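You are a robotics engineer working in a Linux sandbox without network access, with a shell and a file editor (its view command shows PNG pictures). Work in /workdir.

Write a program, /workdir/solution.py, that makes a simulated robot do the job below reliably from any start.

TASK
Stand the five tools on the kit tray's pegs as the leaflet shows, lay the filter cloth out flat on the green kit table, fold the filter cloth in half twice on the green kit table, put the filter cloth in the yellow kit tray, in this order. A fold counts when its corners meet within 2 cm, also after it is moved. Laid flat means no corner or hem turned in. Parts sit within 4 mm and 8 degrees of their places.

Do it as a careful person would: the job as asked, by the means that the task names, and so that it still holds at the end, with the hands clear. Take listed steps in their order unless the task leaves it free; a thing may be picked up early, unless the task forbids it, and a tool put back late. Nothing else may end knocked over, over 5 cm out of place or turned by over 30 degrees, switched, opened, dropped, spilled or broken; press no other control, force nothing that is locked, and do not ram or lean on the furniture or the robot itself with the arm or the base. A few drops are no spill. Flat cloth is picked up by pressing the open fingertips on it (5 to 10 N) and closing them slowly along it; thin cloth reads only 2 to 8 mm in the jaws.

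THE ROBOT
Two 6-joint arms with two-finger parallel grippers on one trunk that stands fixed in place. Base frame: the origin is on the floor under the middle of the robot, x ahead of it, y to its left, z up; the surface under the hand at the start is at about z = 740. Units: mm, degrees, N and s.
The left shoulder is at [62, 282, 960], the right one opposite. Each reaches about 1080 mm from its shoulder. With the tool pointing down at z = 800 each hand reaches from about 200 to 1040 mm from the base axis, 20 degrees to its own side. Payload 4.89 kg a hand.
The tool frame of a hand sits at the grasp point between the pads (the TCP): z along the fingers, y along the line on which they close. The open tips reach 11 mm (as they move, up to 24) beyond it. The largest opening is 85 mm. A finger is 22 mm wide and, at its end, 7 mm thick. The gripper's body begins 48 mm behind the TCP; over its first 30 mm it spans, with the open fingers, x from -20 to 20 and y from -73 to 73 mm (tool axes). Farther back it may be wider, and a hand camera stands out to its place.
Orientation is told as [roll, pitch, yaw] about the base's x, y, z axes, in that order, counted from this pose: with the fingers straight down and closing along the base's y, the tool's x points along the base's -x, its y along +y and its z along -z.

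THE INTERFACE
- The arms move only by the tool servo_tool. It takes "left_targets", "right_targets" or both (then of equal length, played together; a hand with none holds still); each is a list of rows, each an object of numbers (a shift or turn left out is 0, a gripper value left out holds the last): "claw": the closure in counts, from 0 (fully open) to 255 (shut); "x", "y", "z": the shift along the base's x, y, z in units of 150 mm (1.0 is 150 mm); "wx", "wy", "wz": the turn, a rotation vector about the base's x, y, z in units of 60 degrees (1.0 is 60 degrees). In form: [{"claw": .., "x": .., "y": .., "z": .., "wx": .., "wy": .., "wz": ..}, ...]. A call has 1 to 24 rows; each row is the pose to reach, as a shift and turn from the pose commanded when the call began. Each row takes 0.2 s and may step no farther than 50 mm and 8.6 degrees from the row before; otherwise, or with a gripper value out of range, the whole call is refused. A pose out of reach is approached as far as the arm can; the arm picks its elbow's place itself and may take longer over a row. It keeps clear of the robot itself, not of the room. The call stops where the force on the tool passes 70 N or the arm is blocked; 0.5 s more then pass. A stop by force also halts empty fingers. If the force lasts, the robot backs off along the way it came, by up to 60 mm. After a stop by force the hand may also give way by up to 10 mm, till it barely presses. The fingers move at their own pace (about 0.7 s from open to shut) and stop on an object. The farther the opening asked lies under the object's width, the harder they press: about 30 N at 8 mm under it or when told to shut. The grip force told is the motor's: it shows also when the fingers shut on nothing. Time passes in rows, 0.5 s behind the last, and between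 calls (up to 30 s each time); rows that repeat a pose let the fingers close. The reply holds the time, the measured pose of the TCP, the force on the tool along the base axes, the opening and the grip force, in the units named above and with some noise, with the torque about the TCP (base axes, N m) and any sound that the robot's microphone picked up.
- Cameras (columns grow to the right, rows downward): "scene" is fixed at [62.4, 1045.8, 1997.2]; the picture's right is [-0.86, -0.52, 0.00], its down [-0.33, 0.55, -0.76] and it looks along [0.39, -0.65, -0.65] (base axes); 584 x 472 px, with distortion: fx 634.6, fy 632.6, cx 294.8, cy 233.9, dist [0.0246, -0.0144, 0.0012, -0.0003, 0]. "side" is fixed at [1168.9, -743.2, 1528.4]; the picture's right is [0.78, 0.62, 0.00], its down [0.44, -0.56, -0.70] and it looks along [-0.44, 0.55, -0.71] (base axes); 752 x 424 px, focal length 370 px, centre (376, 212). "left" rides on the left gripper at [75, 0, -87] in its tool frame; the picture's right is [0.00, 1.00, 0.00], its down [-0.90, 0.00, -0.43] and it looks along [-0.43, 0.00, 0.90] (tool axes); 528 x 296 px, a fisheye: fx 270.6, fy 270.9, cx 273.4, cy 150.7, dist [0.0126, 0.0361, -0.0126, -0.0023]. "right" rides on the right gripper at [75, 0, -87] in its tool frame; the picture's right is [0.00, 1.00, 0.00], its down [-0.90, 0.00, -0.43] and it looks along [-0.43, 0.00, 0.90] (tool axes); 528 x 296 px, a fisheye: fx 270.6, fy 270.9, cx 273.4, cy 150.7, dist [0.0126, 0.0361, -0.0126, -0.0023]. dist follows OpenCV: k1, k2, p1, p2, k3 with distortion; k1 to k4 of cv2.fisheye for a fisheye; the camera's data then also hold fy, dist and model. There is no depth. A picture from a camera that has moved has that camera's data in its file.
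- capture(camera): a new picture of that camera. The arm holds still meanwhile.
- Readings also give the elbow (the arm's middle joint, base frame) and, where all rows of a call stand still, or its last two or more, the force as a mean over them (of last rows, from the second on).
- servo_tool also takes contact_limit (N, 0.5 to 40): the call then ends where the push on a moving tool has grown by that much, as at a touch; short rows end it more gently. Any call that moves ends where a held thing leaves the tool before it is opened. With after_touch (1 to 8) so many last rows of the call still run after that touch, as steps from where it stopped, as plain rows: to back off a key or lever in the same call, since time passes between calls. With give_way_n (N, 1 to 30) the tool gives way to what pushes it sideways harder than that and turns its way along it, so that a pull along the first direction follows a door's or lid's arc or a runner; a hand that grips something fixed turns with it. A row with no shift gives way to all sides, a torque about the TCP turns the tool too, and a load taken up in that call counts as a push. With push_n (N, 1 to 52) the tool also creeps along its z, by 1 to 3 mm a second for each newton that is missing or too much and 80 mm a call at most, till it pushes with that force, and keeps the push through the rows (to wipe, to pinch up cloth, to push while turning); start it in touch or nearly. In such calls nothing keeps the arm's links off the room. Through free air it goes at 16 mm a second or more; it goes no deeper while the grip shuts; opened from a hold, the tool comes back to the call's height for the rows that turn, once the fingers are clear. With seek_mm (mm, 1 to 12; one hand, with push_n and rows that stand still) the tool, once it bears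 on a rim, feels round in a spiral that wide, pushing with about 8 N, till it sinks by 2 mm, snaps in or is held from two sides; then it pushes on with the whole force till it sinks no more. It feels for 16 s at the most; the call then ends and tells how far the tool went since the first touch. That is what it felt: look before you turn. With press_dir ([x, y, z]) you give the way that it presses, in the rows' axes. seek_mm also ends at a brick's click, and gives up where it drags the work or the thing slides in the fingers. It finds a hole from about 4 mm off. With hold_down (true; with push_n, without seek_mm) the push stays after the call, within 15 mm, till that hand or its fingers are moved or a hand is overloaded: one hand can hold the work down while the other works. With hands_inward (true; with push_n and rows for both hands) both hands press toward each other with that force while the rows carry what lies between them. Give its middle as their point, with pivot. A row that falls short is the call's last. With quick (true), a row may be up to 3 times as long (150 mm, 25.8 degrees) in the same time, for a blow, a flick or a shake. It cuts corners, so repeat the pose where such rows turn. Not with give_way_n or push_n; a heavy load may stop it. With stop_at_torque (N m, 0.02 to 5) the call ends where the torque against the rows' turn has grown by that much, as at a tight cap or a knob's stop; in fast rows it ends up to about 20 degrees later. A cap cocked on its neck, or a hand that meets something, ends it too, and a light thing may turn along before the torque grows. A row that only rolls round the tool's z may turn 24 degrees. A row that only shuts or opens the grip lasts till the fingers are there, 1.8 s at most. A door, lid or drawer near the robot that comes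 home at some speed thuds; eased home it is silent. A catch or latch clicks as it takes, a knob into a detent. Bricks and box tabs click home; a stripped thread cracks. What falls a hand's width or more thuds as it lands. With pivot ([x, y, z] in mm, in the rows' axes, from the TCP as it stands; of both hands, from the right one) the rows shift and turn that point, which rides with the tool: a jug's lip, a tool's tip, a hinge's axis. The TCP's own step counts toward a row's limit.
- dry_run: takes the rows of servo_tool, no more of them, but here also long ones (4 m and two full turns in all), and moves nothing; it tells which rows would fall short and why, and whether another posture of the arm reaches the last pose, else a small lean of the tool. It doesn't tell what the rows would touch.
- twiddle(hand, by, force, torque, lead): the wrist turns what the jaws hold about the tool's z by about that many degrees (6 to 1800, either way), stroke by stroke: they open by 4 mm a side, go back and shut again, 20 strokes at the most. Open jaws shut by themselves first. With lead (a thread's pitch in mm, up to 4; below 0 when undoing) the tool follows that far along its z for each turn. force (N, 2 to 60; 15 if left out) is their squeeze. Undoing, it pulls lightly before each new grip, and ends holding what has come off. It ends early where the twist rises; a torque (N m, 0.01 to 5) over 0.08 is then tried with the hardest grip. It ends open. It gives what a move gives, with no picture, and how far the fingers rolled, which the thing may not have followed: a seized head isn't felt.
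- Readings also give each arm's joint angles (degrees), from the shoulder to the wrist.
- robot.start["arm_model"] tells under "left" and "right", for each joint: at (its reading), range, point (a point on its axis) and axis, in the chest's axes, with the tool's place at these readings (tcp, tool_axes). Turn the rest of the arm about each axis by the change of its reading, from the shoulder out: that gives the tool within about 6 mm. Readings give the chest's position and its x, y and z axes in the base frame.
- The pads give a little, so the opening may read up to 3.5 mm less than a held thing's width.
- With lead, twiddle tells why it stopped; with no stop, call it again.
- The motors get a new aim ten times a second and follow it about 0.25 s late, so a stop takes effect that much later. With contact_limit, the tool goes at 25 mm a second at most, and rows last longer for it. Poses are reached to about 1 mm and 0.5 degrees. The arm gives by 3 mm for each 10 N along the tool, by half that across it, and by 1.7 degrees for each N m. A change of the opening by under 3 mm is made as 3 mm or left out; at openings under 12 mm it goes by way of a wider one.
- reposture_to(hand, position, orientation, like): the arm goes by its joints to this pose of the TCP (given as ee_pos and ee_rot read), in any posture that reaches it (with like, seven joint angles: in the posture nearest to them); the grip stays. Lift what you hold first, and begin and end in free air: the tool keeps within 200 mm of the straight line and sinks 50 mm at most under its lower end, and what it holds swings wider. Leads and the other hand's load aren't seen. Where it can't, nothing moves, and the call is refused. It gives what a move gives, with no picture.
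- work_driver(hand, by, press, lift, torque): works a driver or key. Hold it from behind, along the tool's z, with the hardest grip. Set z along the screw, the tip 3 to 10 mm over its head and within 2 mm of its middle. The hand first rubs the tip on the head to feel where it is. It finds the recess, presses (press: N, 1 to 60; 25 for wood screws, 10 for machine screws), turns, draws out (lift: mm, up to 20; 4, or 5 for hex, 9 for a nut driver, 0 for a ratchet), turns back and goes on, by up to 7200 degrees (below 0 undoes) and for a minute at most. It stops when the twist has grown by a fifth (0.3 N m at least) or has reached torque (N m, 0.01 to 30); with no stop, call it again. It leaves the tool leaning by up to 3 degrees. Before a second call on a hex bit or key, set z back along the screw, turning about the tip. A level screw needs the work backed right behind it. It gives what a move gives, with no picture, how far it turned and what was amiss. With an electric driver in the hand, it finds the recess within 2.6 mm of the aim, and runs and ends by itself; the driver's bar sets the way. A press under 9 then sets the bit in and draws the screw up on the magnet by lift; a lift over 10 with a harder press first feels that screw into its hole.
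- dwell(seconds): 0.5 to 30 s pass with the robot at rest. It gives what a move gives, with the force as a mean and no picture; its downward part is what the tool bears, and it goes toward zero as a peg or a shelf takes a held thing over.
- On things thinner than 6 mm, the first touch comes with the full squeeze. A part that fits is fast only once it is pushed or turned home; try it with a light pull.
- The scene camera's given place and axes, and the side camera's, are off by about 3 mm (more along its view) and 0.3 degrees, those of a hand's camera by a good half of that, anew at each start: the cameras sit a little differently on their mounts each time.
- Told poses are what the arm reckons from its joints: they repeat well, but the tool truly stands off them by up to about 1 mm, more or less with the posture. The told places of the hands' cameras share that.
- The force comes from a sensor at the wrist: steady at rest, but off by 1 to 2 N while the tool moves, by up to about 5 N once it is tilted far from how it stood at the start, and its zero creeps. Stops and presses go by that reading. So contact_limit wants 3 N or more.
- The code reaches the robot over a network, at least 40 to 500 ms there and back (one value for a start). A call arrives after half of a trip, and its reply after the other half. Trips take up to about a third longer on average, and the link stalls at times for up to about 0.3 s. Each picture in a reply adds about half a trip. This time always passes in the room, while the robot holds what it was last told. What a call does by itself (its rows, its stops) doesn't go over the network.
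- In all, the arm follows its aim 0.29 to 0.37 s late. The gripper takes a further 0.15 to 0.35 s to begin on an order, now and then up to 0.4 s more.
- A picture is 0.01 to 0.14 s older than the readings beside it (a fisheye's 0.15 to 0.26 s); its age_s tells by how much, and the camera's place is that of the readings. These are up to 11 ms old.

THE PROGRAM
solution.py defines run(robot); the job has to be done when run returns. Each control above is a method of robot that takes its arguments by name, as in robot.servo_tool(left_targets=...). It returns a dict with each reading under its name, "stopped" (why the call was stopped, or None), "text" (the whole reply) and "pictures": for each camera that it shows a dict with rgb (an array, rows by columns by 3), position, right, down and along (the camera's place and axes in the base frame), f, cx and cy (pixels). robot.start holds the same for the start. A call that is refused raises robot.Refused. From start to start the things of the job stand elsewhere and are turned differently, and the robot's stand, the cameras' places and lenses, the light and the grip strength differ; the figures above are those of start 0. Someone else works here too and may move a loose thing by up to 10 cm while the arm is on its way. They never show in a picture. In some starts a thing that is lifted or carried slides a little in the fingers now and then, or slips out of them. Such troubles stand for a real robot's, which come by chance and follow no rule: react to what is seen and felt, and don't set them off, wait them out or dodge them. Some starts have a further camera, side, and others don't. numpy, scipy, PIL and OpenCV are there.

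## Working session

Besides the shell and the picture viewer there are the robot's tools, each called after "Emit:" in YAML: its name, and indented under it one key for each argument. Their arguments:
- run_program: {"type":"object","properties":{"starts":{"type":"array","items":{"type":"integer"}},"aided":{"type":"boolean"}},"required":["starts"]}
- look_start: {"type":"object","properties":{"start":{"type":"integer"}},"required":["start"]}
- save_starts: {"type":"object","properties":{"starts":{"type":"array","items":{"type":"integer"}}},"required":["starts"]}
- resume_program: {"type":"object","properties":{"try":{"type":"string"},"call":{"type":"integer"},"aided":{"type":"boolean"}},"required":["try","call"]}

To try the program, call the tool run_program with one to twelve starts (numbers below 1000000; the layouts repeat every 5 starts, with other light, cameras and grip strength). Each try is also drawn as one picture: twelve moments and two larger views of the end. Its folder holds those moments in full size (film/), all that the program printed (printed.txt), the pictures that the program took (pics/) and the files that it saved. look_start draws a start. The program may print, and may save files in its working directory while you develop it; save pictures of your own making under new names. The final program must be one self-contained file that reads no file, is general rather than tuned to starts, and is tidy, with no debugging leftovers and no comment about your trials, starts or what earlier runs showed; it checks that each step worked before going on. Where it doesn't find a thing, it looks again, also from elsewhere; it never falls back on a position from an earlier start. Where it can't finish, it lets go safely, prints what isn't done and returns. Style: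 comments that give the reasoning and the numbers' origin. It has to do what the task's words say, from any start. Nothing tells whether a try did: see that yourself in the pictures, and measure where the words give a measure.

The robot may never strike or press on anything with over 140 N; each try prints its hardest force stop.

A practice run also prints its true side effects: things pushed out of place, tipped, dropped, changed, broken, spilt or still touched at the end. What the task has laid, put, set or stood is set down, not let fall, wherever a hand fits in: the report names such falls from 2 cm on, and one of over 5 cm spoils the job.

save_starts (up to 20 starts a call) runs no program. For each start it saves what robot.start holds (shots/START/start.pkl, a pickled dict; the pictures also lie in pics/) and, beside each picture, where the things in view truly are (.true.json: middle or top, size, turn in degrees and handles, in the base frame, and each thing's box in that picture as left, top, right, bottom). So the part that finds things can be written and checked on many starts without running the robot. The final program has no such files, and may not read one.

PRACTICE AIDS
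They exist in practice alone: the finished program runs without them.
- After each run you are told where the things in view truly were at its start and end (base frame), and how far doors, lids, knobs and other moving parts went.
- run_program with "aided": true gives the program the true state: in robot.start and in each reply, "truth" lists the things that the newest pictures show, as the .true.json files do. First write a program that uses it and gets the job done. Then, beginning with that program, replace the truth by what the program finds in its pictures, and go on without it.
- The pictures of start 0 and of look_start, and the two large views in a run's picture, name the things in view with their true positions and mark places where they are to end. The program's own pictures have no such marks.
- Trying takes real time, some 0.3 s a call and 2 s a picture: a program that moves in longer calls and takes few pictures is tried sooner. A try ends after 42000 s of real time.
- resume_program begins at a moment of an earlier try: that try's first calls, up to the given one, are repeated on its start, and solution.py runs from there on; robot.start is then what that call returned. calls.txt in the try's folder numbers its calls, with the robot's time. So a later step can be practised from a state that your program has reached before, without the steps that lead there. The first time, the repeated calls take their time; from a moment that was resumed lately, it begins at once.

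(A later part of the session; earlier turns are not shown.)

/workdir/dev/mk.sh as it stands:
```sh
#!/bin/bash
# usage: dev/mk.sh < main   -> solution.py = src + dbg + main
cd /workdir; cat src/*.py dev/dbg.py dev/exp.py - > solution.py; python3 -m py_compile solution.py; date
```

```bash
cd /workdir; wc -l src/*.py; cat dev/whole.sh; cat dev/c3.sh; ls
```

```text
   289 src/10_base.py
   228 src/20_vision.py
   410 src/30_world.py
   404 src/40_tools.py
   134 src/45_outline.py
   292 src/50_cloth.py
   494 src/55_clothwork.py
    38 src/60_run.py
  2289 total
#!/bin/bash
/workdir/dev/mk.sh <<E
LIMIT=${1:-3600}; REPEAT=${2:-4}
_run=run
def run(robot):
    _run(spy(robot))
E
#!/bin/bash
cat /workdir/runs/$(printf %03d $1)_start$2/log.txt | sed -n '/take_heap/,$p' | grep -E "^#|PIC.*overview|pinch<|draw_free|stopped|leant" | awk '/PIC.*overview/{c++; if(c%2) next; printf "[%s p%s] ",$1,$3; next} {print}' | grep -v -E "pinch<.* g(39|40)\.|corner \[|^[0-9]+ t[0-9/]+ unpinch" | sed 's/array//g; s/ F\[[^]]*\]//g; s/np.float64//g; s/^# plans \(([^)]*)\).*/  plan \1/; s/stopped in row.*: //; s/pinch<take_corners/pinch/' | cut -c1-${W:-140}
__pycache__
dev
old
pics
runs
shots
solution.py
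src
start0
tmp
```

```bash
cd /workdir; cat src/50_cloth.py
```

```text
# --------------------------------------------------------------------------
# Handling cloth: pinching it up, leading it through the air and laying it down.
# --------------------------------------------------------------------------
# A pinch draws this much cloth up into a ridge.  Its outer finger stands just inside the hem, 8 mm, since a
# finger that comes from outside rides over the cloth; and half its width and 5 mm from the side.
SPAN, HEM, INSET = 40.0, 48.0, 16.0
# A press begins with the fingertips this far over the table.
HOVER = 4.0
# A wiping finger is two layers of cloth higher than the other, and ends this far inside the cloth's edge.
SKIM, WIPED = 2.8, 12.0
# From this height, at which a pinched hem is still clear of the table, the hands go down and back as far.
SWEEP = 34.0
# Cloth that is led down from that height comes to lie about this much farther ahead.
PULL = 14.0
# A layer of cloth reads 1.2 mm in the jaws, four of them 3 mm or more.
ONE_LAYER = 0.7
LAYERS = (ONE_LAYER, 2.15, 2.5)
# At the table's edge the tips come this near to it, and have drawn back by this much when they close.
EDGE_GAP, EDGE_RETREAT = 5.0, 4.0
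# The wrist's end stop lets the hands lean by 70 degrees there; the opening clears a fold's loop, 25 mm high.
EDGE_LEAN, EDGE_OPENING = 60.0, 74.0
# The lower fingertip's way there, as (back, height).  A drooping hem meets the pad end on and would buckle
# if it were pushed straight up, so the pad keeps outside the arc in which that hem swings up.
SCOOP = [(0, -32), (0, -26), (3, -20), (6, -14), (9, -7), (9, -2), (6.5, 1), (EDGE_RETREAT, 3)]
# Cloth that is caught on the bin comes off under about 16 N; the bin, held halfway along, then needs twice that.
TUG, STEADYING = 18.0, 48.0


def around(box, by):
    """The points that lie so far outside a box's walls."""
    return CELLS[np.abs(box_distance(box.place, box.half, CELLS) - by) < CELL / 2]


class ClothHands:
    def __init__(self, bench):
        self.bench = bench
        self.rig = bench.rig
        # For each hand that holds cloth: the point between its fingertips, and its rotation.
        self.held = {}
        # Whether the finger next to the cloth's edge is the one on the tool's +y (1) or -y (-1).
        self.outer = {}

    def holds(self, hand):
        """Fingers that have lost the cloth may stay a little apart, but no longer squeeze."""
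        return self.rig.gap(hand) > ONE_LAYER and self.rig.squeeze(hand) > 1.5

    def plan_grips(self, wishes, span=SPAN, turn=0.0, pivot=None):
        """Cost and rotations of the best way to pinch at {hand: (spot, outer finger's bearing)}.

        The hands may have to `turn` together afterwards, with their middle over `pivot`.
        They lean only about the line on which the fingers close, so that both tips bear on the cloth.
        """
        obstacles = self.bench.obstacles()
        middle = above(np.mean([spot for spot, _ in wishes.values()], axis=0), 0)
        stages = [(middle, yawed(0))] + [(above(pivot, 0), yawed(share * turn)) for share in (0, 0.2, 0.5, 1) if turn]
        options = []
        for hand, (spot, way) in wishes.items():
            options.append([])
            for yaw, lean in itertools.product((way - 90, way + 90), range(-36, 37, 4)):
                pos, rot = tips_at(above(spot + span / 2 * heading(way), 0), facing(yaw, lean), span)
                roll = wrap(yaw - outward(hand, spot) - 10 * SIDE[hand])
                roll = max(abs(roll), abs(roll + turn))
                room = clearance(obstacles, *hand_spheres(pos, rot, span))
                # In the end the camera had better stand out to the left, away from the tools.
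                cost = abs(lean) + 0.05 * roll + 200 * (roll > 150) + 5 * max(15 - room, 0) + 15 * (wrap(yaw + turn) > 0)
                if room > 4 and reach_margin(hand, pos + 50 * UP, rot) > 6:
                    options[-1].append((cost, rot, [(at + turned.apply(pos - middle), turned * rot) for at, turned in stages]))
        for choice in sorted(itertools.product(*options), key=lambda choice: sum(grip[0] for grip in choice))[:500]:
            if len(choice) == 1 or all(arms_apart(*poses) > 16 for poses in zip(choice[0][2], choice[1][2])):
                return sum(grip[0] for grip in choice), {hand: grip[1] for hand, grip in zip(wishes, choice)}
        return np.inf, None

    def press(self, rows, force=6.0):
        """Play up to 20 rows while the fingertips bear on the cloth.  They first stand still, as a press may creep in at 3 mm/s."""
        return self.rig.play({hand: poses[:1] * 4 + poses for hand, poses in rows.items()}, push_n=force, press_dir=[0, 0, -1])

    def pinch(self, spots, rots, ways=None, down=False):
        """Press open fingertips on the cloth and close them on the spots.

        With `ways`, the outer fingers' bearings, the inner fingers stand still and only the hem is drawn in.
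        Fingers that are `down` already only bend a crease, and need not end up holding anything.
        """
        def pose(hand, height, gap):
            back = 0.0 if ways is None else gap / 2 * heading(ways[hand])
            return tips_at(above(spots[hand] + back, height + self.bench.floor(spots[hand])), rots[hand], SPAN)
        stopped = not down and self.rig.follow({hand: [pose(hand, 45, SPAN), pose(hand, HOVER, SPAN)] for hand in spots}, gap=SPAN)
        if stopped:
            raise Trouble(stopped)
        gaps = [*np.linspace(SPAN, 0, 6 if ways is None else 7)]
        # The fingers lag the arm by about a row.
        rows = list(zip([SPAN] + gaps, gaps + [0.0] * (ways is not None)))
        stopped = self.press({hand: [(*pose(hand, HOVER, before), gap) for before, gap in rows] for hand in spots}, 7.0)
        for hand, spot in spots.items():
            self.held[hand] = (above(spot, 3 + self.bench.floor(spot)), rots[hand])
            self.outer[hand] = 1.0 if ways is None else np.sign(tool_axes(rots[hand])[:2, 1] @ heading(ways[hand]))
        if stopped or not down and min(map(self.rig.gap, spots)) < ONE_LAYER:
            raise Trouble(stopped or "the pinch has missed the cloth")

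    def take_edge(self, spots, rots, least):
        """Take cloth that droops over the table's edge by its faces: the lower finger lifts it, the upper comes down on it.

        `rots` are the hands' rotations before they lean, with the fingers closing across the edge.
        """
        rig = self.rig
        leaning = {hand: facing(0, EDGE_LEAN) * rot for hand, rot in rots.items()}

        def pose(hand, back, height, gap=EDGE_OPENING):
            """By where the lower fingertip is."""
            _, across, along = tool_axes(leaning[hand]).T
            tip = above(spots[hand] - (back, 0), height)
            return tip + gap / 2 * np.sign(across[2]) * across - tip_reach(gap) * along, leaning[hand]
        ways = {hand: [(above(spot - (75, 0), 130), rots[hand]), pose(hand, 50, SCOOP[0][1])] for hand, spot in spots.items()}
        self.bench.travel({hand: way[0] for hand, way in ways.items()}, EDGE_OPENING)
        # The fingers lag the arm by about a row.
        gaps = np.linspace(EDGE_OPENING, 0, 19)
        rows = list(zip(SCOOP + SCOOP[-1:] * len(gaps), gaps, [*gaps[1:], 0.0]))
        stopped = (rig.follow(ways)
                   or rig.follow({hand: [pose(hand, *SCOOP[0])] for hand in spots}, speed=90)
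                   or rig.play({hand: [(*pose(hand, *tip, before), gap) for tip, before, gap in rows] for hand in spots}))
        if stopped or min(map(rig.gap, spots)) < least:
            rig.jaws({hand: 40.0 for hand in spots})
            rig.follow({hand: way[::-1] for hand, way in ways.items()})
            raise Trouble(stopped or "the fingers have missed the cloth at the table's edge")
        self.held = {hand: (above(spot - (EDGE_RETREAT, 0), -3), leaning[hand]) for hand, spot in spots.items()}

    def lift_out(self, cells):
        """Lift the cloth, which covers these cells, out of the bin, while the other hand holds that down by its rim."""
        box = self.bench.bin
        (hand, (point, _)), = self.held.items()
        other = OTHER[hand]
        press = min(around(box, -5), key=lambda at: dist(at, point[:2] + (-60, 120 * SIDE[other]))
                    - 3 * min(np.linalg.norm(cells - at, axis=1).min(), 30))
        # The hand leans away from the other one and bears on an edge of its tips; open, they would fold.
        way = outward(other, press) - 20 * SIDE[other]
        pose = reaching(other, above(press + 10 * heading(way), box.height + 5), facing(way, 30))
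        self.bench.travel({other: pose}, 0.0, lowest=130)
        self.rig.play({other: [(*pose, None)] * 5}, push_n=STEADYING, press_dir=[0, 0, -1], hold_down=True)
        try:
            self.draw_free(hand)
        finally:
            # The first 30 mm only take the press off.
            self.rig.play({other: [(self.rig.pos(other) + rise * UP, pose[1], None) for rise in (30, 60)]})

    def draw_free(self, hand):
        """The cloth may be caught on a wall.  Its pull then tells where, and it is drawn off upward from outside that wall."""
        rig, box = self.rig, self.bench.bin
        point, rot = self.held[hand]
        limit = TUG / 2
        for _ in range(6):
            way = [reaching(hand, at, rot) for at in np.linspace(point, above(point, 410), 8)[1:]]
            stopped = rig.follow({hand: way}, contact_limit=limit)
            self.held[hand] = point, _ = rig.tips(hand), rot
            if not self.holds(hand):
                raise Trouble("the cloth has slipped from the fingers")
            if not stopped:
                return
            taut = rig.steady_force(hand)
            self.lead({hand: (point - 30 * UP, rot)})
            pull = taut - rig.steady_force(hand)
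            print("pull", pull, point)  # DBG
            if pull[2] < -2:
                snag = (point + pull * (TABLE_Z + box.height / 2 - point[2]) / pull[2])[:2]
                overs = (np.r_[at, point[2] - 30] for at in sorted(around(box, 30), key=lambda at: dist(at, snag)))
                over = next(at for at in overs if arms_apart(**{**rig.aim, hand: reaching(hand, at, rot)}) > 12)
                print("snag", snag, over)  # DBG
                self.lead({hand: (over, rot)})
                limit = TUG
            point, _ = self.held[hand]
        raise Beyond("the cloth is caught in its bin")

    def middle(self):
        return np.mean([point[:2] for point, _ in self.held.values()], axis=0)

    def station(self, middle, height, across=None, rots=None):
        """The holding hands about a middle, as far apart as they are; `across` is the bearing from right to left."""
        half = np.zeros(2) if len(self.held) == 1 else (self.held["left"][0] - self.held["right"][0])[:2] / 2
        half = half if across is None else np.linalg.norm(half) * heading(across)
        return {hand: (above(middle + SIDE[hand] * half, height), (rots or {}).get(hand, rot))
                for hand, (_, rot) in self.held.items()}

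    def lead(self, *stations, speed=200.0):
        """Take the cloth through some stations; two hands swing round each other and so keep it taut."""
        paths = {hand: [] for hand in self.held}
        for goal in stations:
            first, last = (np.array([station[hand][0] for hand in paths]) for station in (self.held, goal))
            turn = max(np.degrees((goal[hand][1] * self.held[hand][1].inv()).magnitude()) for hand in paths)
            count = 1 + int(max(np.linalg.norm(last - first, axis=1).max() / (0.2 * speed), turn / 7.5))
            for share in np.arange(1, count + 1) / count:
                points = first + (last - first) * share
                if len(paths) == 2:
                    width = dist(*first) + (dist(*last) - dist(*first)) * share
                    points = points.mean(axis=0) + (points - points.mean(axis=0)) * width / dist(*points)
                for hand, point in zip(paths, points):
                    paths[hand].append(reaching(hand, point, between(self.held[hand], goal[hand], share)[1]))
            self.held = dict(goal)
        stopped = self.rig.follow(paths, speed=245, gap=0.0)
        if stopped or not all(map(self.holds, paths)):
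            raise Trouble(stopped or "the cloth has slipped from the fingers")

    def width(self):
        return dist(self.held["left"][0], self.held["right"][0])

    def stretch(self, most):
        """Draw the hands apart until the cloth pulls back."""
        across = unit(self.held["left"][0] - self.held["right"][0])
        before, step = dist(*map(self.rig.pos, HANDS)), (most - self.width()) / 2 * across
        self.rig.follow({hand: [(self.rig.aim[hand][0] + SIDE[hand] * step, self.rig.aim[hand][1])] for hand in HANDS},
                        speed=20, contact_limit=3.5)
        # The stop comes a little late, by some 3 mm for each hand.
        gained = (dist(*map(self.rig.pos, HANDS)) - before) / 2 - 3
        self.held = {hand: (point + SIDE[hand] * gained * across, rot) for hand, (point, rot) in self.held.items()}

    def touch_down(self, way, end, hanging, rots=None, low=10.0, flatter=1.0):
        """Lay hanging cloth out toward a bearing.

        The hands go ahead faster than they sink, which sweeps the lower edge back before it can tuck under.
        """
        steps = ((hanging + 52, hanging + 25), (hanging - 8, hanging - 14), (24, low + 13), (0, low))
        stations = [self.station(end - flatter * back * heading(way), height, rots=rots) for back, height in steps]
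        height = max(min(hanging + 30, 330), *(point[2] - TABLE_Z for point, _ in self.held.values()))
        self.lead(self.station(self.middle(), height), stations[0])
        self.lead(*stations[1:], speed=170)

    def rise(self, hands, by=55.0):
        for hand in hands:
            self.held.pop(hand, None)
        poses = {hand: (self.rig.aim[hand][0] + by * UP, self.rig.aim[hand][1]) for hand in hands}
        self.rig.follow({hand: [(pos, within_reach(hand, pos, rot))] for hand, (pos, rot) in poses.items()})

    def release(self, *hands):
        self.rig.jaws({hand: 55.0 for hand in hands})
        self.rise(hands, 70.0)

    def unpinch(self, span=SPAN + 4):
        """Undo a pinch: the fingers open while they press, which smooths the ridge out.  The inner ones stand still."""
        gaps = [None, *np.linspace(0, span, 1 + int(span / 7))[1:], span]
        rows = {}
        for hand in self.held:
            pos, rot = self.rig.aim[hand]
            out = np.r_[unit(self.outer[hand] * tool_axes(rot)[:2, 1]), 0.0]
            rows[hand] = [(pos + out * (before or 0.0) / 2, rot, gap) for before, gap in zip([0.0] + gaps, gaps)]
        self.press(rows, 5.0)
        self.rise(list(rows))

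    def settle(self, way):
        """End a laying toward a bearing.

        The pinched hem hangs straight down.  A short way back sweeps it outward, but leaves a pleat behind the fingers.
        Just over the table they go ahead again, which pulls that out.
        """
        end = self.middle()
        self.lead(self.station(end - SWEEP * heading(way), 5), self.station(end + PULL * heading(way), 4), speed=80)
        self.unpinch(SPAN + 16)

    def wipe(self, hand, spot, way, rot, length):
        """One finger holds the cloth down at a spot.  The other skims away from it and turns back what lies in its way.

        If that finger bore on the cloth, it would drag it along.  The hand stays down afterwards.
        """
        def pose(gap, back=0.0):
            tilted = facing(0, min(np.degrees(np.arctan2(SKIM, gap + 7)), 4.0), way) * rot
            return tips_at(above(spot + (gap / 2 - back) * heading(way), HOVER), tilted, gap)
        gaps = [*np.linspace(12, length, int(length / 4.4))]
        # The fingers come down well behind a flap that may be standing up.
        self.bench.travel_alone(hand, *pose(gaps[0], 15.0), gap=gaps[0])
        self.rig.move(hand, *pose(gaps[0]))
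        self.press({hand: [(*pose(before), gap) for before, gap in zip(gaps[:1] + gaps, gaps + gaps[-1:])]}, 10.0)

    def sweep_off(self, way):
        """Let go of a fold; the rear finger pushes it over, so that it falls ahead and not back on the cloth."""
        self.rig.jaws({hand: 22.0 for hand in self.held})
        ahead = np.r_[42 * heading(way), 3.0]
        self.rig.follow({hand: [reaching(hand, point + ahead + rise * UP, rot) for rise in (0, 45)]
                         for hand, (point, rot) in self.held.items()}, speed=150)
        self.held = {}

    def slide(self, spots, start, goal, rots, gap=0.0):
        """Press fingertips on the cloth, and draw it over the table from one place (x, y, yaw) to another."""
        by, turn = (goal - start)[:2], goal[2] - start[2]
        shares = np.r_[np.linspace(0, 1, 2 + min(int(max(np.linalg.norm(by) / 12, abs(turn) / 4)), 17)), 1.0]
        rows = {}
        for hand, spot in spots.items():
            turns = [yawed(share * turn) for share in shares]
            points = [above(start[:2] + share * by, HOVER) + turned.apply([*(spot - start[:2]), 0]) for share, turned in zip(shares, turns)]
            # The hand leans throughout by as much as the farthest point asks.
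            far, turned = max(zip(points, turns), key=lambda pair: dist(pair[0], arm_base(hand)))
            rot = turned.inv() * reaching(hand, far + 40 * UP, turned * rots[hand])[1]
            rows[hand] = [(*tips_at(point, turned * rot, gap), None) for point, turned in zip(points, turns)]
        self.bench.travel({hand: poses[0][:2] for hand, poses in rows.items()}, gap)
        self.press(rows)
        self.rise(list(rows))
```

```bash
cd /workdir; cat src/55_clothwork.py; cat src/60_run.py
```

```text
# --------------------------------------------------------------------------
# The cloth's steps.  Hung from two points, the cloth sheds every fold that the fingers don't hold,
# and the table's edge combs it out.  So each laying shows better places to take it for the next.
# --------------------------------------------------------------------------
# The cloth's sides after 0, 1 and 2 folds.
FOLDED = [[(LONG, SHORT)], [(SHORT, LONG / 2), (LONG, SHORT / 2)], [(LONG / 2, SHORT / 2)]]
# The flaw of a stack of corners that are about 17 mm apart.
FANNED = 250.0
# A corner that is taken along its bisector is held this far from its tip.
EAR = 55.0
# Upright and side by side, the hands reach this far ahead.
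UPRIGHT_REACH = 882.0
# The open cloth keeps this far from the table's edge, so that its near corners show and can be pinched.
MARGIN = 20.0
# At the table's edge the cameras stand out to the sides, and the wrists lean apart.
APART = {hand: facing(-90 * SIDE[hand], 8) for hand in HANDS}
# Folded once and twice, the cloth stands out this far over the table's edge and droops by less than 10 mm.
OVERHANGS = (24.5, 32.0)
# There the fingers keep this far from a side, and this far from a fold, whose loop would jam between them.
EDGE_INSET, FOLD_INSET = 19.0, 28.0


def corner_grip(tip, end):
    """The spot and the outer finger's bearing for a corner at the first (-1) or last (1) end of an edge, or alone (0)."""
    way = tip.way - 45 * end
    return tip.point - (HEM if end else EAR) * heading(way) - end * INSET * heading(way + 90), way


class ClothWork:
    def __init__(self, bench):
        self.bench = bench
        self.rig = bench.rig
        self.hands = ClothHands(bench)
        self.near = None
        self.in_bin = True
        # Where the bin stood, and whether it still has to make room.
        self.bin_home = None
        self.cramped = True
        # How many folds have been made since the cloth was seen flat.
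        self.folds = 0
        # Which way the sides now face by which it was held, back to the last laying that opened it further.
        self.tried = []
        # The share of the cloth that lay open at each look, and what was done to it since it was last laid.
        self.shares = []
        self.wiped = []
        self.drawn_in = 0
        self.turned = 0

    def tray_side(self):
        return self.bench.tray.solid(self.bench.tray.place)[..., 1].max()

    def lane(self):
        """Where the cloth is hung up to be opened: midway between tray and bin, and not left of the robot."""
        box = self.bench.bin
        y = 0.0 if box.place is None else (self.tray_side() + box.solid(box.place)[..., 1].min()) / 2
        return np.array([self.bench.front + 100, min(y, 0.0)])

    # ---- looking ----

    def overview(self, follow=2):
        """The outline from as close as the cloth's size allows, by two views in which the fingers hide different parts.

        The views are moved after the cloth up to `follow` times.
        """
        bench, pictures = self.bench, []
        ahead, aside, height = ((100, 95, 280), (-10, 70, 215), (20, 50, 150))[self.folds]
        x = np.clip(self.near[0] + ahead, bench.front + 100, bench.front + 145 + 55 * self.folds)
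        hand = "left" if self.near[1] > 60 else "right"
        for side in (-1, 1):
            pos = above((x, self.near[1] + side * aside), height)
            bench.travel_alone(hand, pos, within_reach(hand, pos, facing(30 * side, -14)), gap=0.0)
            pictures.append(self.rig.picture(hand))
        if hand == "right":
            bench.gauge_front(pictures[0])
        bench.follow_boxes(pictures)
        outline = Outline(bench, pictures, self.near, bench.floor(self.near) + 1 + 3 * self.folds)
        if not follow:
            return outline
        off, self.near = abs(outline.middle[1] - self.near[1]), outline.middle
        return outline if off < 100 else self.overview(follow - 1)

    def search(self):
        """Find the cloth anywhere on the table, by what it hides at the height of a heap's girth."""
        bench = self.bench
        near = self.near if self.near is not None else bench.heap[0][:2] if bench.heap is not None else MEETING
        try:
            outline = Outline(bench, bench.look_over(2), near, 25.0)
        except Trouble:
            outline = Outline(bench, bench.look_over(len(LOOKOUTS)), near)
        self.near, self.in_bin = outline.middle, bench.over_bin(outline.cells)
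        return outline

    def folds_seen(self, outline):
        """Whether the outline is that of the cloth flat or neatly folded, as it should be by now."""
        place, sides, corners = outline.rectangle()
        excess = min(sides - FOLDED[self.folds], key=np.linalg.norm)
        unseen = np.sum((outline.votes == 0) & (inside_box(np.r_[place, sides], CELLS) > 0))
        fill = (len(outline.cells) + unseen) * CELL ** 2 / sides.prod()
        print("folds", self.folds, "excess", excess, "fill %.3f" % fill, "flaws", [int(c.flaw) for c in corners], place, unseen)  # DBG
        outside = box_distance(self.bench.tray.place, self.bench.tray.half, outline.cells)
        on_wall = outside.min() < -3 and outside.max() > 3
        # Halves that miss each other by 20 mm make a side 10 mm too long.
        return (np.abs(excess).max() < 9 and fill > (0.96 if self.folds else 0.975) and not on_wall
                and max(tip.flaw for tip in corners) < (FANNED if self.folds else CLEAN))

    # ---- taking hold ----

    def plan_corners(self, corners, turn=0.0):
        wishes = {hand: corner_grip(*corner) for hand, corner in corners.items()}
        # Both fingers have to stand on the bare table, and a tip at its edge is only where the cloth hangs over.
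        points = np.array([spot + out * heading(way) for spot, way in wishes.values() for out in (0, SPAN)])
        nearest = min(*points[:, 0], *(tip.point[0] for tip, _ in corners.values()))
        if nearest < self.bench.front + 6 or self.bench.room(points).min() < 20:
            return np.inf, None
        return self.hands.plan_grips(wishes, turn=turn, pivot=self.lane())

    def take_corners(self, corners, turn=0.0):
        """Pinch {hand: (tip, end)}, after a last look at each from close by."""
        _, rots = self.plan_corners(corners, turn)
        self.bench.travel({hand: reaching(hand, above(tip.point - 25 * heading(tip.way), 60), rots[hand], MAX_GAP)
                           for hand, (tip, _) in corners.items()}, MAX_GAP)
        spots, ways = {}, {}
        for hand, (tip, end) in corners.items():
            outline = Outline(self.bench, [self.rig.picture(hand)], tip.point)
            seen = outline.corner(tip.point, tip.way)
            print(hand, "corner", tip.point, int(tip.way), int(tip.flaw), "->", seen.point, int(seen.way), int(seen.flaw))  # DBG
            if np.linalg.norm(outline.cells - tip.point, axis=1).min() > 45:
                raise Trouble("the cloth is no longer where it was")
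            if seen.flaw > 1.5 * CLEAN or dist(seen.point, tip.point) > 10:
                seen = tip
            spots[hand], ways[hand] = corner_grip(tip._replace(point=seen.point), end)
        self.hands.pinch(spots, rots, ways)

    def take_heap(self):
        """Take a fold of the heap, as high up as there is one, and well away from any wall under it."""
        bench, outline = self.bench, self.search()
        bench.heap = None
        hand = "left" if outline.middle[1] > -120 else "right"
        cells, depth = outline.cells, outline.depths
        walls = np.min([box_distance(place, half, cells) for place, half, _ in bench.obstacles()], axis=0)
        far = np.linalg.norm(cells - arm_base(hand)[:2], axis=1) - 890
        spot = cells[np.argmax(np.minimum(depth, 45) + 2 * np.minimum(walls, 50) - 0.3 * np.maximum(far, 0))]
        rot = reaching(hand, above(spot, 100), facing(outward(hand, spot)))[1]
        bench.travel_alone(hand, *tips_at(above(spot, 100), rot), gap=52.0, lowest=130)
        picture = self.rig.picture(hand)
        seen = picture.sample(picture.classes, level(cells[depth > depth.max() / 2][None], 25))
        print("heap bare", np.isin(seen, [GREEN, BLUE]).sum() / max((seen != HIDDEN).sum(), 1))  # DBG
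        if np.isin(seen, [GREEN, BLUE]).sum() > 0.2 * (seen != HIDDEN).sum():
            raise Trouble("the cloth is no longer where it was")
        for height in (40.0, 20.0):
            self.rig.move(hand, *tips_at(above(spot, height), rot), contact_limit=TOUCH)
            self.rig.jaws({hand: 0.0})
            if self.rig.gap(hand) > ONE_LAYER:
                # On a thick fold the fingers stop at a light squeeze; shut anew from close by, they give their full one.
                if self.rig.squeeze(hand) < 18:
                    self.rig.jaws({hand: self.rig.gap(hand) + 4.5})
                    self.rig.jaws({hand: 0.0})
                self.hands.held[hand], self.hands.outer[hand] = (above(spot, height), rot), 1.0
                break
            self.rig.jaws({hand: 52.0})
        else:
            self.hands.pinch({hand: spot}, {hand: rot})
        if self.in_bin:
            self.hands.lift_out(cells)
            self.in_bin = False

    def empty_bin(self):
        self.bench.gauge_box(self.bench.bin)
        if self.bin_home is None:
            self.bin_home = self.bench.bin.place
        self.take_heap()

    def make_room(self):
        """The open cloth barely fits between tray and bin, so the bin waits at the table's left end meanwhile."""
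        bench = self.bench
        if bench.bin.place is not None:
            aside = min(GRID[bench.top][:, 1].max() - 30 - bench.bin.half[1], 400.0)
            bench.slide_bin(np.array([bench.front + 360, aside, 0.0]))
        self.cramped = False

    def put_bin_back(self):
        return self.bin_home is None or self.bench.slide_bin(self.bin_home)

    # ---- opening it ----

    def lay_in_line(self):
        """The one holding hand lays the cloth out along the table's front, toward the tray."""
        hand, = self.hands.held
        end = np.array([self.bench.front + 130, self.tray_side() + 110])
        self.bench.park(OTHER[hand])
        self.hands.touch_down(-90, end, 400.0, rots={hand: facing(0)}, low=14.0, flatter=1.2)
        self.hands.release(hand)
        self.near, self.tried, self.drawn_in, self.folds = end + (0, 140), [], 0, 0

    def lay_open(self, way, side):
        """Hang the cloth between the hands, and lay it out away from the robot (0) or toward it (180).

        `side` is the length of the side that they hold, or None if it is no whole side.
        """
        hands, front, y = self.hands, self.bench.front, self.lane()[1]
        turn = yawed(90 - bearing(hands.held["left"][0] - hands.held["right"][0]))
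        rots = {hand: turn * rot for hand, (_, rot) in hands.held.items()}
        height = LONG + SHORT - (side or SHORT) - HEM + 22
        hands.lead(hands.station(self.lane(), 0.85 * height), hands.station(self.lane(), height, 90, rots))
        if side is None or hands.width() < side - 2 * INSET - 7:
            hands.stretch(max(LONG, hands.width() + 10))
        depth = LONG + SHORT - (side or (LONG if hands.width() > SHORT else SHORT))
        self.near, self.wiped, self.drawn_in = np.array([front + MARGIN + depth / 2, y]), [], 0

        def free(x):
            """Whether the hands, which may lean, can stand open there."""
            return all(clearance(self.bench.obstacles(), *hand_spheres(*tips_at(point, rot, SPAN), SPAN)) > 12
                       for point, rot in hands.station(np.array([x, y]), 0).values())
        if way:
            hands.touch_down(way, np.array([front + MARGIN + HEM + PULL + 6, y]), depth - HEM - PULL, low=SWEEP)
        else:
            far = max(itertools.takewhile(free, np.linspace(front + 130, UPRIGHT_REACH, 15)), default=front + 130)
            steps = ((front - 35, depth - HEM), (front - 40, 80), (far - PULL - SPAN / 2 - 8, SWEEP))
            hands.lead(*(hands.station(np.array([x, y]), height) for x, height in steps))
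        hands.settle(way)

    def relay(self, outline):
        """Lay the cloth anew by the best two places to hold it; gives whether there are any.

        Costs are in square mm of flaw.  A straight stretch as long as a side is most likely a free edge, above all
        where it last hung lowest; any other one is a fold or ends in a hem, but is better than two mere tips.
        A hem only falls open when the opposite side is held, so each side gets its turn.
        """
        holds = []
        for first, last, flaw in outline.sides():
            length = dist(first.point, last.point)
            side = LONG if length > SHORT + 8 else SHORT
            miss = abs(side - length)
            holds.append((15 * min(miss, 40) + 3 * miss + 0.3 * flaw, (first, -1), (last, 1), side if miss < 16 else None))
        for first, last in itertools.permutations(outline.tips, 2):
            length = dist(corner_grip(first, 0)[0], corner_grip(last, 0)[0])
            if length > NARROWEST and left_of(last.point - first.point) @ (outline.middle - first.point) > -25:
                holds.append((1900 - 2 * length, (first, 0), (last, 0), None))
        plans = []
        for (cost, first, last, side), way in itertools.product(holds, (0, 180)):
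            out = bearing(last[0].point - first[0].point) - 90
            apart = np.abs(wrap(out - np.array(self.tried)))
            cost += 3 * np.sum(180 - apart[-1:]) + 500 * np.sum(apart[:-1] < 45)
            if abs(wrap(way - out)) < 105:
                corners = dict(zip(HANDS if way else HANDS[::-1], (first, last)))
                plans.append((cost + first[0].flaw + last[0].flaw + 0.5 * way, corners, out, way, side))
        plans.sort(key=lambda plan: plan[0])
        print("plans", *[(int(p[0]), *[p[1][h][0].point.astype(int).tolist() for h in HANDS], p[1]["left"][1], *p[3:]) for p in plans[:4]])  # DBG
        for _, corners, out, way, side in plans:
            turn = wrap(way - out)
            if self.plan_corners(corners, turn)[0] < 200:
                self.tried.append(out)
                self.take_corners(corners, turn)
                self.lay_open(way, side)
                self.tried = [out + turn for out in self.tried]
                return True
        return False

    def smooth(self, outline):
        """Wipe out corners and hems that are turned in by too little to fall open; gives whether there were any.

        A wipe over what is turned under only drags the cloth along, by some 30 mm.  So a place gets a second
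        wipe only if the first has changed it and left the cloth where it lay, and no third.
        """
        count = len(self.wiped)
        for point, way, depth, corner in outline.notches():
            at = point - outline.middle
            in_vain = [abs(was - depth) < 3 or dist(middle, outline.middle) > 18 or i >= count
                       for i, (other, was, middle) in enumerate(self.wiped) if dist(at, other) < 50]
            if in_vain not in ([], [False]) or depth > 45 or point[0] > self.bench.front + BACK or len(self.wiped) > min(count + 1, 7):
                continue
            # The flap's tip lies twice as far in as its crease.
            ear = corner and depth < 29
            length = SPAN if ear else min(2 * depth + 16, 80.0)
            spot = point - (WIPED + length) * heading(way)
            cost, rots = min((self.hands.plan_grips({hand: (spot, way)}, length) for hand in HANDS), key=lambda plan: plan[0])
            print("wipe", point, int(way), int(depth), cost)  # DBG
            if not rots:
                continue
            self.wiped.append((at, depth, outline.middle))
            (hand, rot), = rots.items()
            self.hands.wipe(hand, spot, way, rot, length)
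            if ear:
                # A corner keeps its crease and springs up again, unless a pinch bends it the other way.
                self.hands.pinch({hand: spot}, rots, {hand: way}, down=True)
                self.hands.unpinch(SPAN + 8)
            else:
                self.hands.rise([hand])
        return len(self.wiped) > count

    def draw_in(self, outline):
        """Slide cloth that hangs over the table's edge onto the table, by its far corners; gives whether it did."""
        front, cells = self.bench.front, outline.cells
        cut, inner = cells[cells[:, 0] < front + 10, 1], cells[outline.depths > min(25, 0.8 * outline.depths.max())]
        if len(cut) < 8 or self.drawn_in == 2:
            return False
        # How far it hangs over follows from its far side and its full depth; a tip does so by half its width at most.
        depth = LONG if self.drawn_in or np.ptp(cells[:, 1]) < (LONG + SHORT) / 2 else SHORT
        by = np.array([MARGIN + np.clip(front + depth - cells[:, 0].max(), 0, min(np.ptp(cut) / 2, 62)), 0.0])
        spots = {hand: inner[np.argmax(inner @ (1, SIDE[hand]))] for hand in HANDS}
        if spots["left"][1] - spots["right"][1] < NARROWEST - 20:
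            spots = {"right": inner[np.argmax(inner[:, 0] - np.abs(inner[:, 1] - cut.mean()))]}
        print("draw in", by, spots)  # DBG
        self.hands.slide(spots, np.zeros(3), np.r_[by, 0], {hand: facing(-90) for hand in spots})
        self.near, self.drawn_in = self.near + by, self.drawn_in + 1
        return True

    def open_further(self, outline):
        share = len(outline.cells) * CELL ** 2 / (LONG * SHORT)
        if share > 0.87 and (self.smooth(outline) or self.turned < 2 and self.turn_over(outline)):
            return
        self.turned = 0
        if share > max(self.shares, default=0.0) + 0.04:
            self.tried = self.tried[-1:]
        self.shares.append(share)
        # Folds that four layings have not undone are shaken up by a fresh start.
        stuck = len(self.shares) > 4 and max(self.shares[-4:]) < min(max(self.shares[:-4]) + 0.02, 0.87)
        if stuck or not self.relay(outline):
            self.shares = []
            self.take_heap()

    # ---- folding and stowing ----

    def take_side(self, outline, ends=None):
        """Slide the side that is to be folded over out over the table's edge, and take it there by its faces.

        That is the near side of the open cloth, or the left end of the folded one, whose fold then lies to the right.
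        `ends` tell how far that side reaches to the left and right, if it isn't whole.  Gives the cloth's place, depth and width.
        """
        hands, front = self.hands, self.bench.front
        place, (depth, width) = outline.square()
        if self.folds == 1 and depth < width:
            place[2], depth, width = place[2] - 90, width, depth
        depth = min(LONG, SHORT, key=lambda side: abs(side - depth))
        # The right hand's camera has to pass the tools on their pegs.
        self.near = np.array([front - OVERHANGS[0] + depth / 2, self.tray_side() + 145 + width / 2])
        self.drawn_in, ends = 0, dict(zip(HANDS, ends or (width / 2, -width / 2)))
        # One layer wrinkles unless it is pulled by its near corners.  Two are stiff enough to be turned on the spot,
        # by hands on a diagonal, since one straight behind the other would touch its wrist.
        spots = {hand: (-SIDE[hand] * depth / 4 if self.folds else 40 - depth / 2, ends[hand] - SIDE[hand] * 25) for hand in HANDS}
        for leeway in (5, 7, 9):
            rots = {hand: yawed(place[2]) * (facing(45 - 45 * SIDE[hand]) if self.folds else APART[hand]) for hand in HANDS}
            # The cloth stays about 2 mm behind the fingers.
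            hands.slide({hand: from_frame(place, spots[hand]) for hand in HANDS}, place, np.r_[self.near - (2, 0), 0], rots, 30.0 * self.folds)
            place, (shown, _) = self.overview(follow=0).square()
            place[:2] = from_frame(place, ((shown - depth) / 2, 0))
            print("slid", place - np.r_[self.near, 0], shown, _)  # DBG
            if abs(place[0] - self.near[0]) + abs(place[2]) * np.radians(width / 2) < leeway:
                break
        else:
            raise Trouble("the cloth does not slide to the table's edge")
        insets = {"left": EDGE_INSET, "right": FOLD_INSET if self.folds else EDGE_INSET}
        ys = {hand: from_frame(place, (-depth / 2, ends[hand] - SIDE[hand] * insets[hand]))[1] for hand in HANDS}
        hands.take_edge({hand: np.array([front - EDGE_GAP, y]) for hand, y in ys.items()}, APART, LAYERS[self.folds])
        return place, depth, width

    def over(self, spot, height, lean=0.0):
        """A station of the hands that hold a side by its faces."""
        return self.hands.station(np.asarray(spot), height, rots={hand: facing(0, lean) * rot for hand, rot in APART.items()})

    def turn_over(self, outline):
        """What is turned under can't be wiped out, so the near side is lifted and laid out beyond the far one.

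        Gives whether that side is straight enough to be taken.
        """
        hands, front = self.hands, self.bench.front
        place, (depth, _) = outline.square()
        ends = outline.hem(place, depth)
        if abs(place[2]) > 25 or np.ptp(ends) < NARROWEST:
            return False
        self.turned += 1
        place, depth, _ = self.take_side(outline, ends)
        self.near, self.wiped = np.array([front + MARGIN + depth / 2, place[1]]), []
        steps = ((-5, 25, 50), (30, 0.6 * depth, 20), (-35, depth + 10, 0), (-40, 80, 0),
                 (MARGIN + depth - 19, 24, 0), (MARGIN + depth - 16, 12, 0))
        hands.lead(*(self.over((front + ahead, place[1]), height, lean) for ahead, height, lean in steps))
        hands.sweep_off(0)
        return True

    def far_corner(self, hand, guess, way):
        """The corner on which a hand is to lay the one that it holds."""
        outline = Outline(self.bench, [self.rig.picture(hand)], guess, 3 * self.folds - 2)
        tip = outline.corner(outline.corner(guess, way, (8, 8, 0)).point, way)
        print(hand, "far", guess, tip.point, int(tip.way), int(tip.flaw))  # DBG
        return tip.point if tip.flaw < 3 * FANNED and dist(tip.point, guess) < 40 else guess

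    def fold(self, outline):
        """One end is laid over on the other.  No corner hangs free meanwhile, and no pinch crumples the layers apart."""
        hands = self.hands
        place, depth, width = self.take_side(outline)
        ahead = heading(place[2])
        half = (place[:2] - hands.middle()) @ ahead
        asides = {hand: (point[:2] - place[:2]) @ left_of(ahead) for hand, (point, _) in hands.held.items()}
        self.folds, self.near = self.folds + 1, from_frame(place, (depth / 4, 0))
        # The crease forms under the top of the arc.
        hands.lead(*(self.over(from_frame(place, (by, sum(asides.values()) / 2)), height, lean) for by, height, lean in (
            (4 - half, 25, 50), (-0.55 * half, 0.7 * half, 20), (0, half, 0))), speed=120)
        ends = {}
        for hand, (point, _) in hands.held.items():
            inset = (SIDE[hand] * width / 2 - asides[hand]) * left_of(ahead)
            corner = self.far_corner(hand, point[:2] + inset + (depth / 2 - EDGE_RETREAT) * ahead, place[2] + 45 * SIDE[hand])
            # As far as that has come nearer, more is in the jaws.  The bend under them takes up 6 mm and 3 for each layer.
            in_jaws = depth - half - (corner - point[:2]) @ ahead
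            ends[hand] = corner - inset - (np.clip(in_jaws, 12, 36) + 6 + 3 * self.folds) * ahead
            print("in jaws", in_jaws, ends[hand])  # DBG
        top, end, across = hands.middle(), np.mean([*ends.values()], axis=0), bearing(ends["left"] - ends["right"])
        hands.lead(*(hands.station(top + share * (end - top), height, across) for share, height in (
            (0.62, 0.6 * half), (0.98, 24), (1, 12))), speed=120)
        hands.sweep_off(place[2])

    def stow(self, outline):
        """The fold is slid out over the table's edge and taken by its faces, so that no layer can shift.

        Hung up, the layers would flare apart.  So the cloth is drawn over the table and the tray's left wall like a trailer.
        """
        bench, hands, tray = self.bench, self.hands, self.bench.tray.place
        self.drawn_in, (place, (depth, _)) = 0, outline.square()
        grip, trailing = np.array([bench.front - EDGE_GAP, self.tray_side() + 300]), depth - OVERHANGS[1] + EDGE_GAP
        hands.slide({"right": place[:2]}, place, np.r_[grip + (trailing - depth / 2, 0), 0], {"right": facing(place[2])}, 70.0)
        hands.take_edge({"right": grip}, {"right": facing(-90)}, LAYERS[2])
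        # Pulled sideways at one edge, a sheet turns about the point two thirds of the way across it.
        arm = 2 / 3 * depth
        stations = [hands.station(grip + (arm - EDGE_RETREAT, 0) - arm * heading(turn), 20, rots={"right": facing(turn - 90)})
                    for turn in np.linspace(0, 90 + tray[2], 5)]
        wall = bench.tray.half[1]
        # The bend under the fingers takes up some 18 mm.
        steps = [(wall + 90, 25), (wall + 20, 66), (wall - 20, 66), (wall - 100, 42), (depth / 2 - trailing + 18, 20)]
        stations += [hands.station(from_frame(tray, (COMPARTMENT[0], aside)), height, rots={"right": facing(tray[2])})
                     for aside, height in steps]
        self.near = from_frame(tray, COMPARTMENT)
        hands.lead(*stations, speed=150)
        hands.sweep_off(tray[2] - 90)

    def start_over(self, outline):
        """Held by two corners, a fold would stay in; hung from one point, it falls apart."""
        print("filter cloth: the fold has come out askew")
        self.folds, self.near, self.shares = 0, outline.middle, []
        self.take_heap()

    # ---- the whole step ----

    def recover(self):
        """Hands on the table let go; of hands in the air, one keeps the cloth, to lay it out anew."""
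        rig, hands = self.rig, self.hands
        hands.held = {hand: (rig.tips(hand), rig.rot(hand)) for hand in hands.held}
        if any(point[2] > TABLE_Z + 18 for point, _ in hands.held.values()):
            keeper = next(filter(hands.holds, hands.held), None)
            for hand in set(hands.held) - {keeper}:
                hands.release(hand)
            if keeper and self.in_bin:
                rig.move(keeper, *reaching(keeper, above(self.near, 90), facing(outward(keeper, self.near))), contact_limit=TUG)
                hands.release(keeper)
        elif hands.held:
            hands.unpinch()
        if not hands.held:
            self.search()

    def advance(self):
        """Look at the cloth and take it one step on; gives whether it is seen folded in the tray."""
        if self.in_bin:
            self.empty_bin()
        if self.hands.held:
            self.lay_in_line()
        if self.cramped:
            self.make_room()
        outline = self.overview()
        if self.bench.over_bin(outline.middle):
            self.in_bin = True
        elif self.folds_seen(outline):
            if self.folds == 2 and self.bench.floor(outline.middle):
                return True
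            (self.fold if self.folds < 2 else self.stow)(outline)
        elif not self.draw_in(outline):
            (self.start_over if self.folds else self.open_further)(outline)
        return False

    def finish(self):
        """Lay the cloth flat, fold it twice and stow it; gives whether that worked."""
        troubled, in_vain = False, 0
        for _ in range(100):
            try:
                if troubled:
                    self.recover()
                troubled = False
                if self.advance():
                    return True
            except Trouble as trouble:
                print(f"filter cloth: {trouble}")
                troubled = True
                in_vain += isinstance(trouble, Beyond)
                if in_vain == 3:
                    break
        return False

# --------------------------------------------------------------------------
# The job.
# --------------------------------------------------------------------------
def free_hands(rig):
    """Lower what a hand may still hold, and let go."""
    for hand in HANDS:
        if rig.squeeze(hand) > 1.5 and rig.gap(hand) > ONE_LAYER:
            rig.move(hand, above(rig.pos(hand), 30), speed=25, contact_limit=TOUCH)
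            rig.jaws({hand: min(rig.gap(hand) + 30, MAX_GAP)})


def run(robot):
    bench = Bench(Rig(robot))
    tool_work, cloth_work = ToolWork(bench), ClothWork(bench)
    off_their_pegs, stowed, tidy = bench.tools, False, False
    try:
        try:
            bench.survey()
        except Trouble:
            bench.survey(len(LOOKOUTS))
        off_their_pegs = tool_work.stand_all()
        stowed = cloth_work.finish()
        off_their_pegs = tool_work.misplaced()
    except Trouble as trouble:
        print(f"giving up: {trouble}")
    try:
        free_hands(bench.rig)
        tidy = cloth_work.put_bin_back()
        bench.travel(PARKED)
    except Trouble as trouble:
        print(f"the hands are not clear: {trouble}")
    for tool in off_their_pegs:
        print(f"not done: the {tool.name} is not seen on its peg")
    if not stowed:
        print("not done: the filter cloth is not seen folded in the tray")
    if not tidy:
        print("not done: the cloth bin is not seen back in its place")
```

```bash
cd /workdir; dev/whole.sh 9000 10; cat dev/mk.sh; cat dev/exp.py | head -120
```

```text
#!/bin/bash
# usage: dev/mk.sh < main   -> solution.py = src + dbg + main
cd /workdir; cat src/*.py dev/dbg.py dev/exp.py - > solution.py; python3 -m py_compile solution.py; date

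def rep(c=None):
    c=c or ('side' if 'side' in SPY.start['pictures'] or HASSIDE else 'scene')
    C=cloth(c)
    if C is not None:
        t=[t for t in SPY.truth if t['name']=='filter cloth'][0]
        _print(SPY.n,(C-[0,0,740]).astype(int).tolist(),'spread',int(max(dist(a,b) for a in C for b in C)),t['lies_open'],t['top_z']-740,'gaps',SPY.last['left_finger_gap'],SPY.last['right_finger_gap'])
    return C
HASSIDE=False
def watch(cls,*names,cam=None):
    for n in names:
        def w(self,*a,_f=getattr(cls,n),**k):
            try: return _f(self,*a,**k)
            finally: _print(_f.__name__,end=' '); rep(cam)
        setattr(cls,n,w)
def quick(robot,tray,mount,bin,near,folds):
    rig,b=setup(robot,tray,mount,False); b.bin.place=np.array(bin,float); b.front=599.
    b.top=(GRID[...,0]>603)&(GRID[...,1]>-736)&(GRID[...,1]<536)
    for t in b.tools: t.place=np.r_[b.peg(t),ToolWork(b).wanted_yaw(t)]
    c=ClothWork(b); c.near=np.array(near,float); c.in_bin=False; c.folds=folds; return c
def snap(rig,side=False):
    for h in HANDS: rig.picture(h)
    if side: rep()
def base42(robot,near=(750,-36),folds=0):
    c=quick(robot,(805,-424,0),[1.278,1.222,0.779,0.156,-0.056,-0.017],(959,379,0),near,folds)
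    c.cramped=False; c.bin_home=np.array([1068.4,120.1,-13.8]); return c
def closeup(c,p,yaws=(0,90,-90),hand=None,h=35):
    p=np.array(p[:2],float); hand=hand or ('left' if p[1]>-40 else 'right')
    for yaw in yaws:
        pos=above(p+35*heading(yaw),h+15); c.bench.travel_alone(hand,pos,within_reach(hand,pos,facing(yaw))); c.rig.picture(hand)
def base22(robot,near=(829,-3),folds=0):
    c=quick(robot,(805,-424,0),[-0.929,0.431,-0.069,0.14,-0.073,-0.04],(959,382,0),near,folds)
    c.cramped=False; c.bin_home=np.array([990.4,159.7,26.6]); return c
def look(c):
    o=c.overview(); return o,c.folds_seen(o)
def ear(at=(600,220),note=''):
    C=cloth('scene'); i=int(np.argmin(np.linalg.norm(C[:,:2]-at,axis=1))); k=(C[i-1]+C[(i+1)%4]-C[(i+2)%4])
    print(note,'ear',C[i]-[0,0,740],'inward %.0f'%(dist(k[:2],C[i,:2])),'home',k[:2]); return C[i],k[:2]
def lows(c,k,yaws,hand='left'):
    for y in yaws:
        c.bench.travel({hand:tips_at(above(k[:2]+30*heading(y),22),facing(y,30),MAX_GAP)},MAX_GAP); c.rig.picture(hand)
def base24(robot,at=(688,211.8)):
    c=quick(robot,(805,-425,0),[-0.219,0.635,1.364,0.126,-0.107,-0.046],(1070,120,-14),(900,0),0); b=c.bench
    b.tools[3].place=np.r_[at,0.]; b.tools[4].place=np.array([746,78,68.]); b.heap=(np.array([935,259,0.]),np.array([65,115.]),90.)
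    return b,ToolWork(b)
def tr(*names):
    SPY.capture(camera='scene'); print([(t['name'],t.get('centre'),t.get('tilt')) for t in SPY.truth if any(n in t['name'] for n in names)])
def base18(robot,near=(798,-15),folds=0):
    c=quick(robot,(805,-425,0),[0.261,-0.429,5.942,0.138,-0.062,-0.026],(959,397,0),near,folds)
    c.cramped=False; c.bin_home=np.array([928.8,171.9,0]); return c
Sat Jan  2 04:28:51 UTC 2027
```

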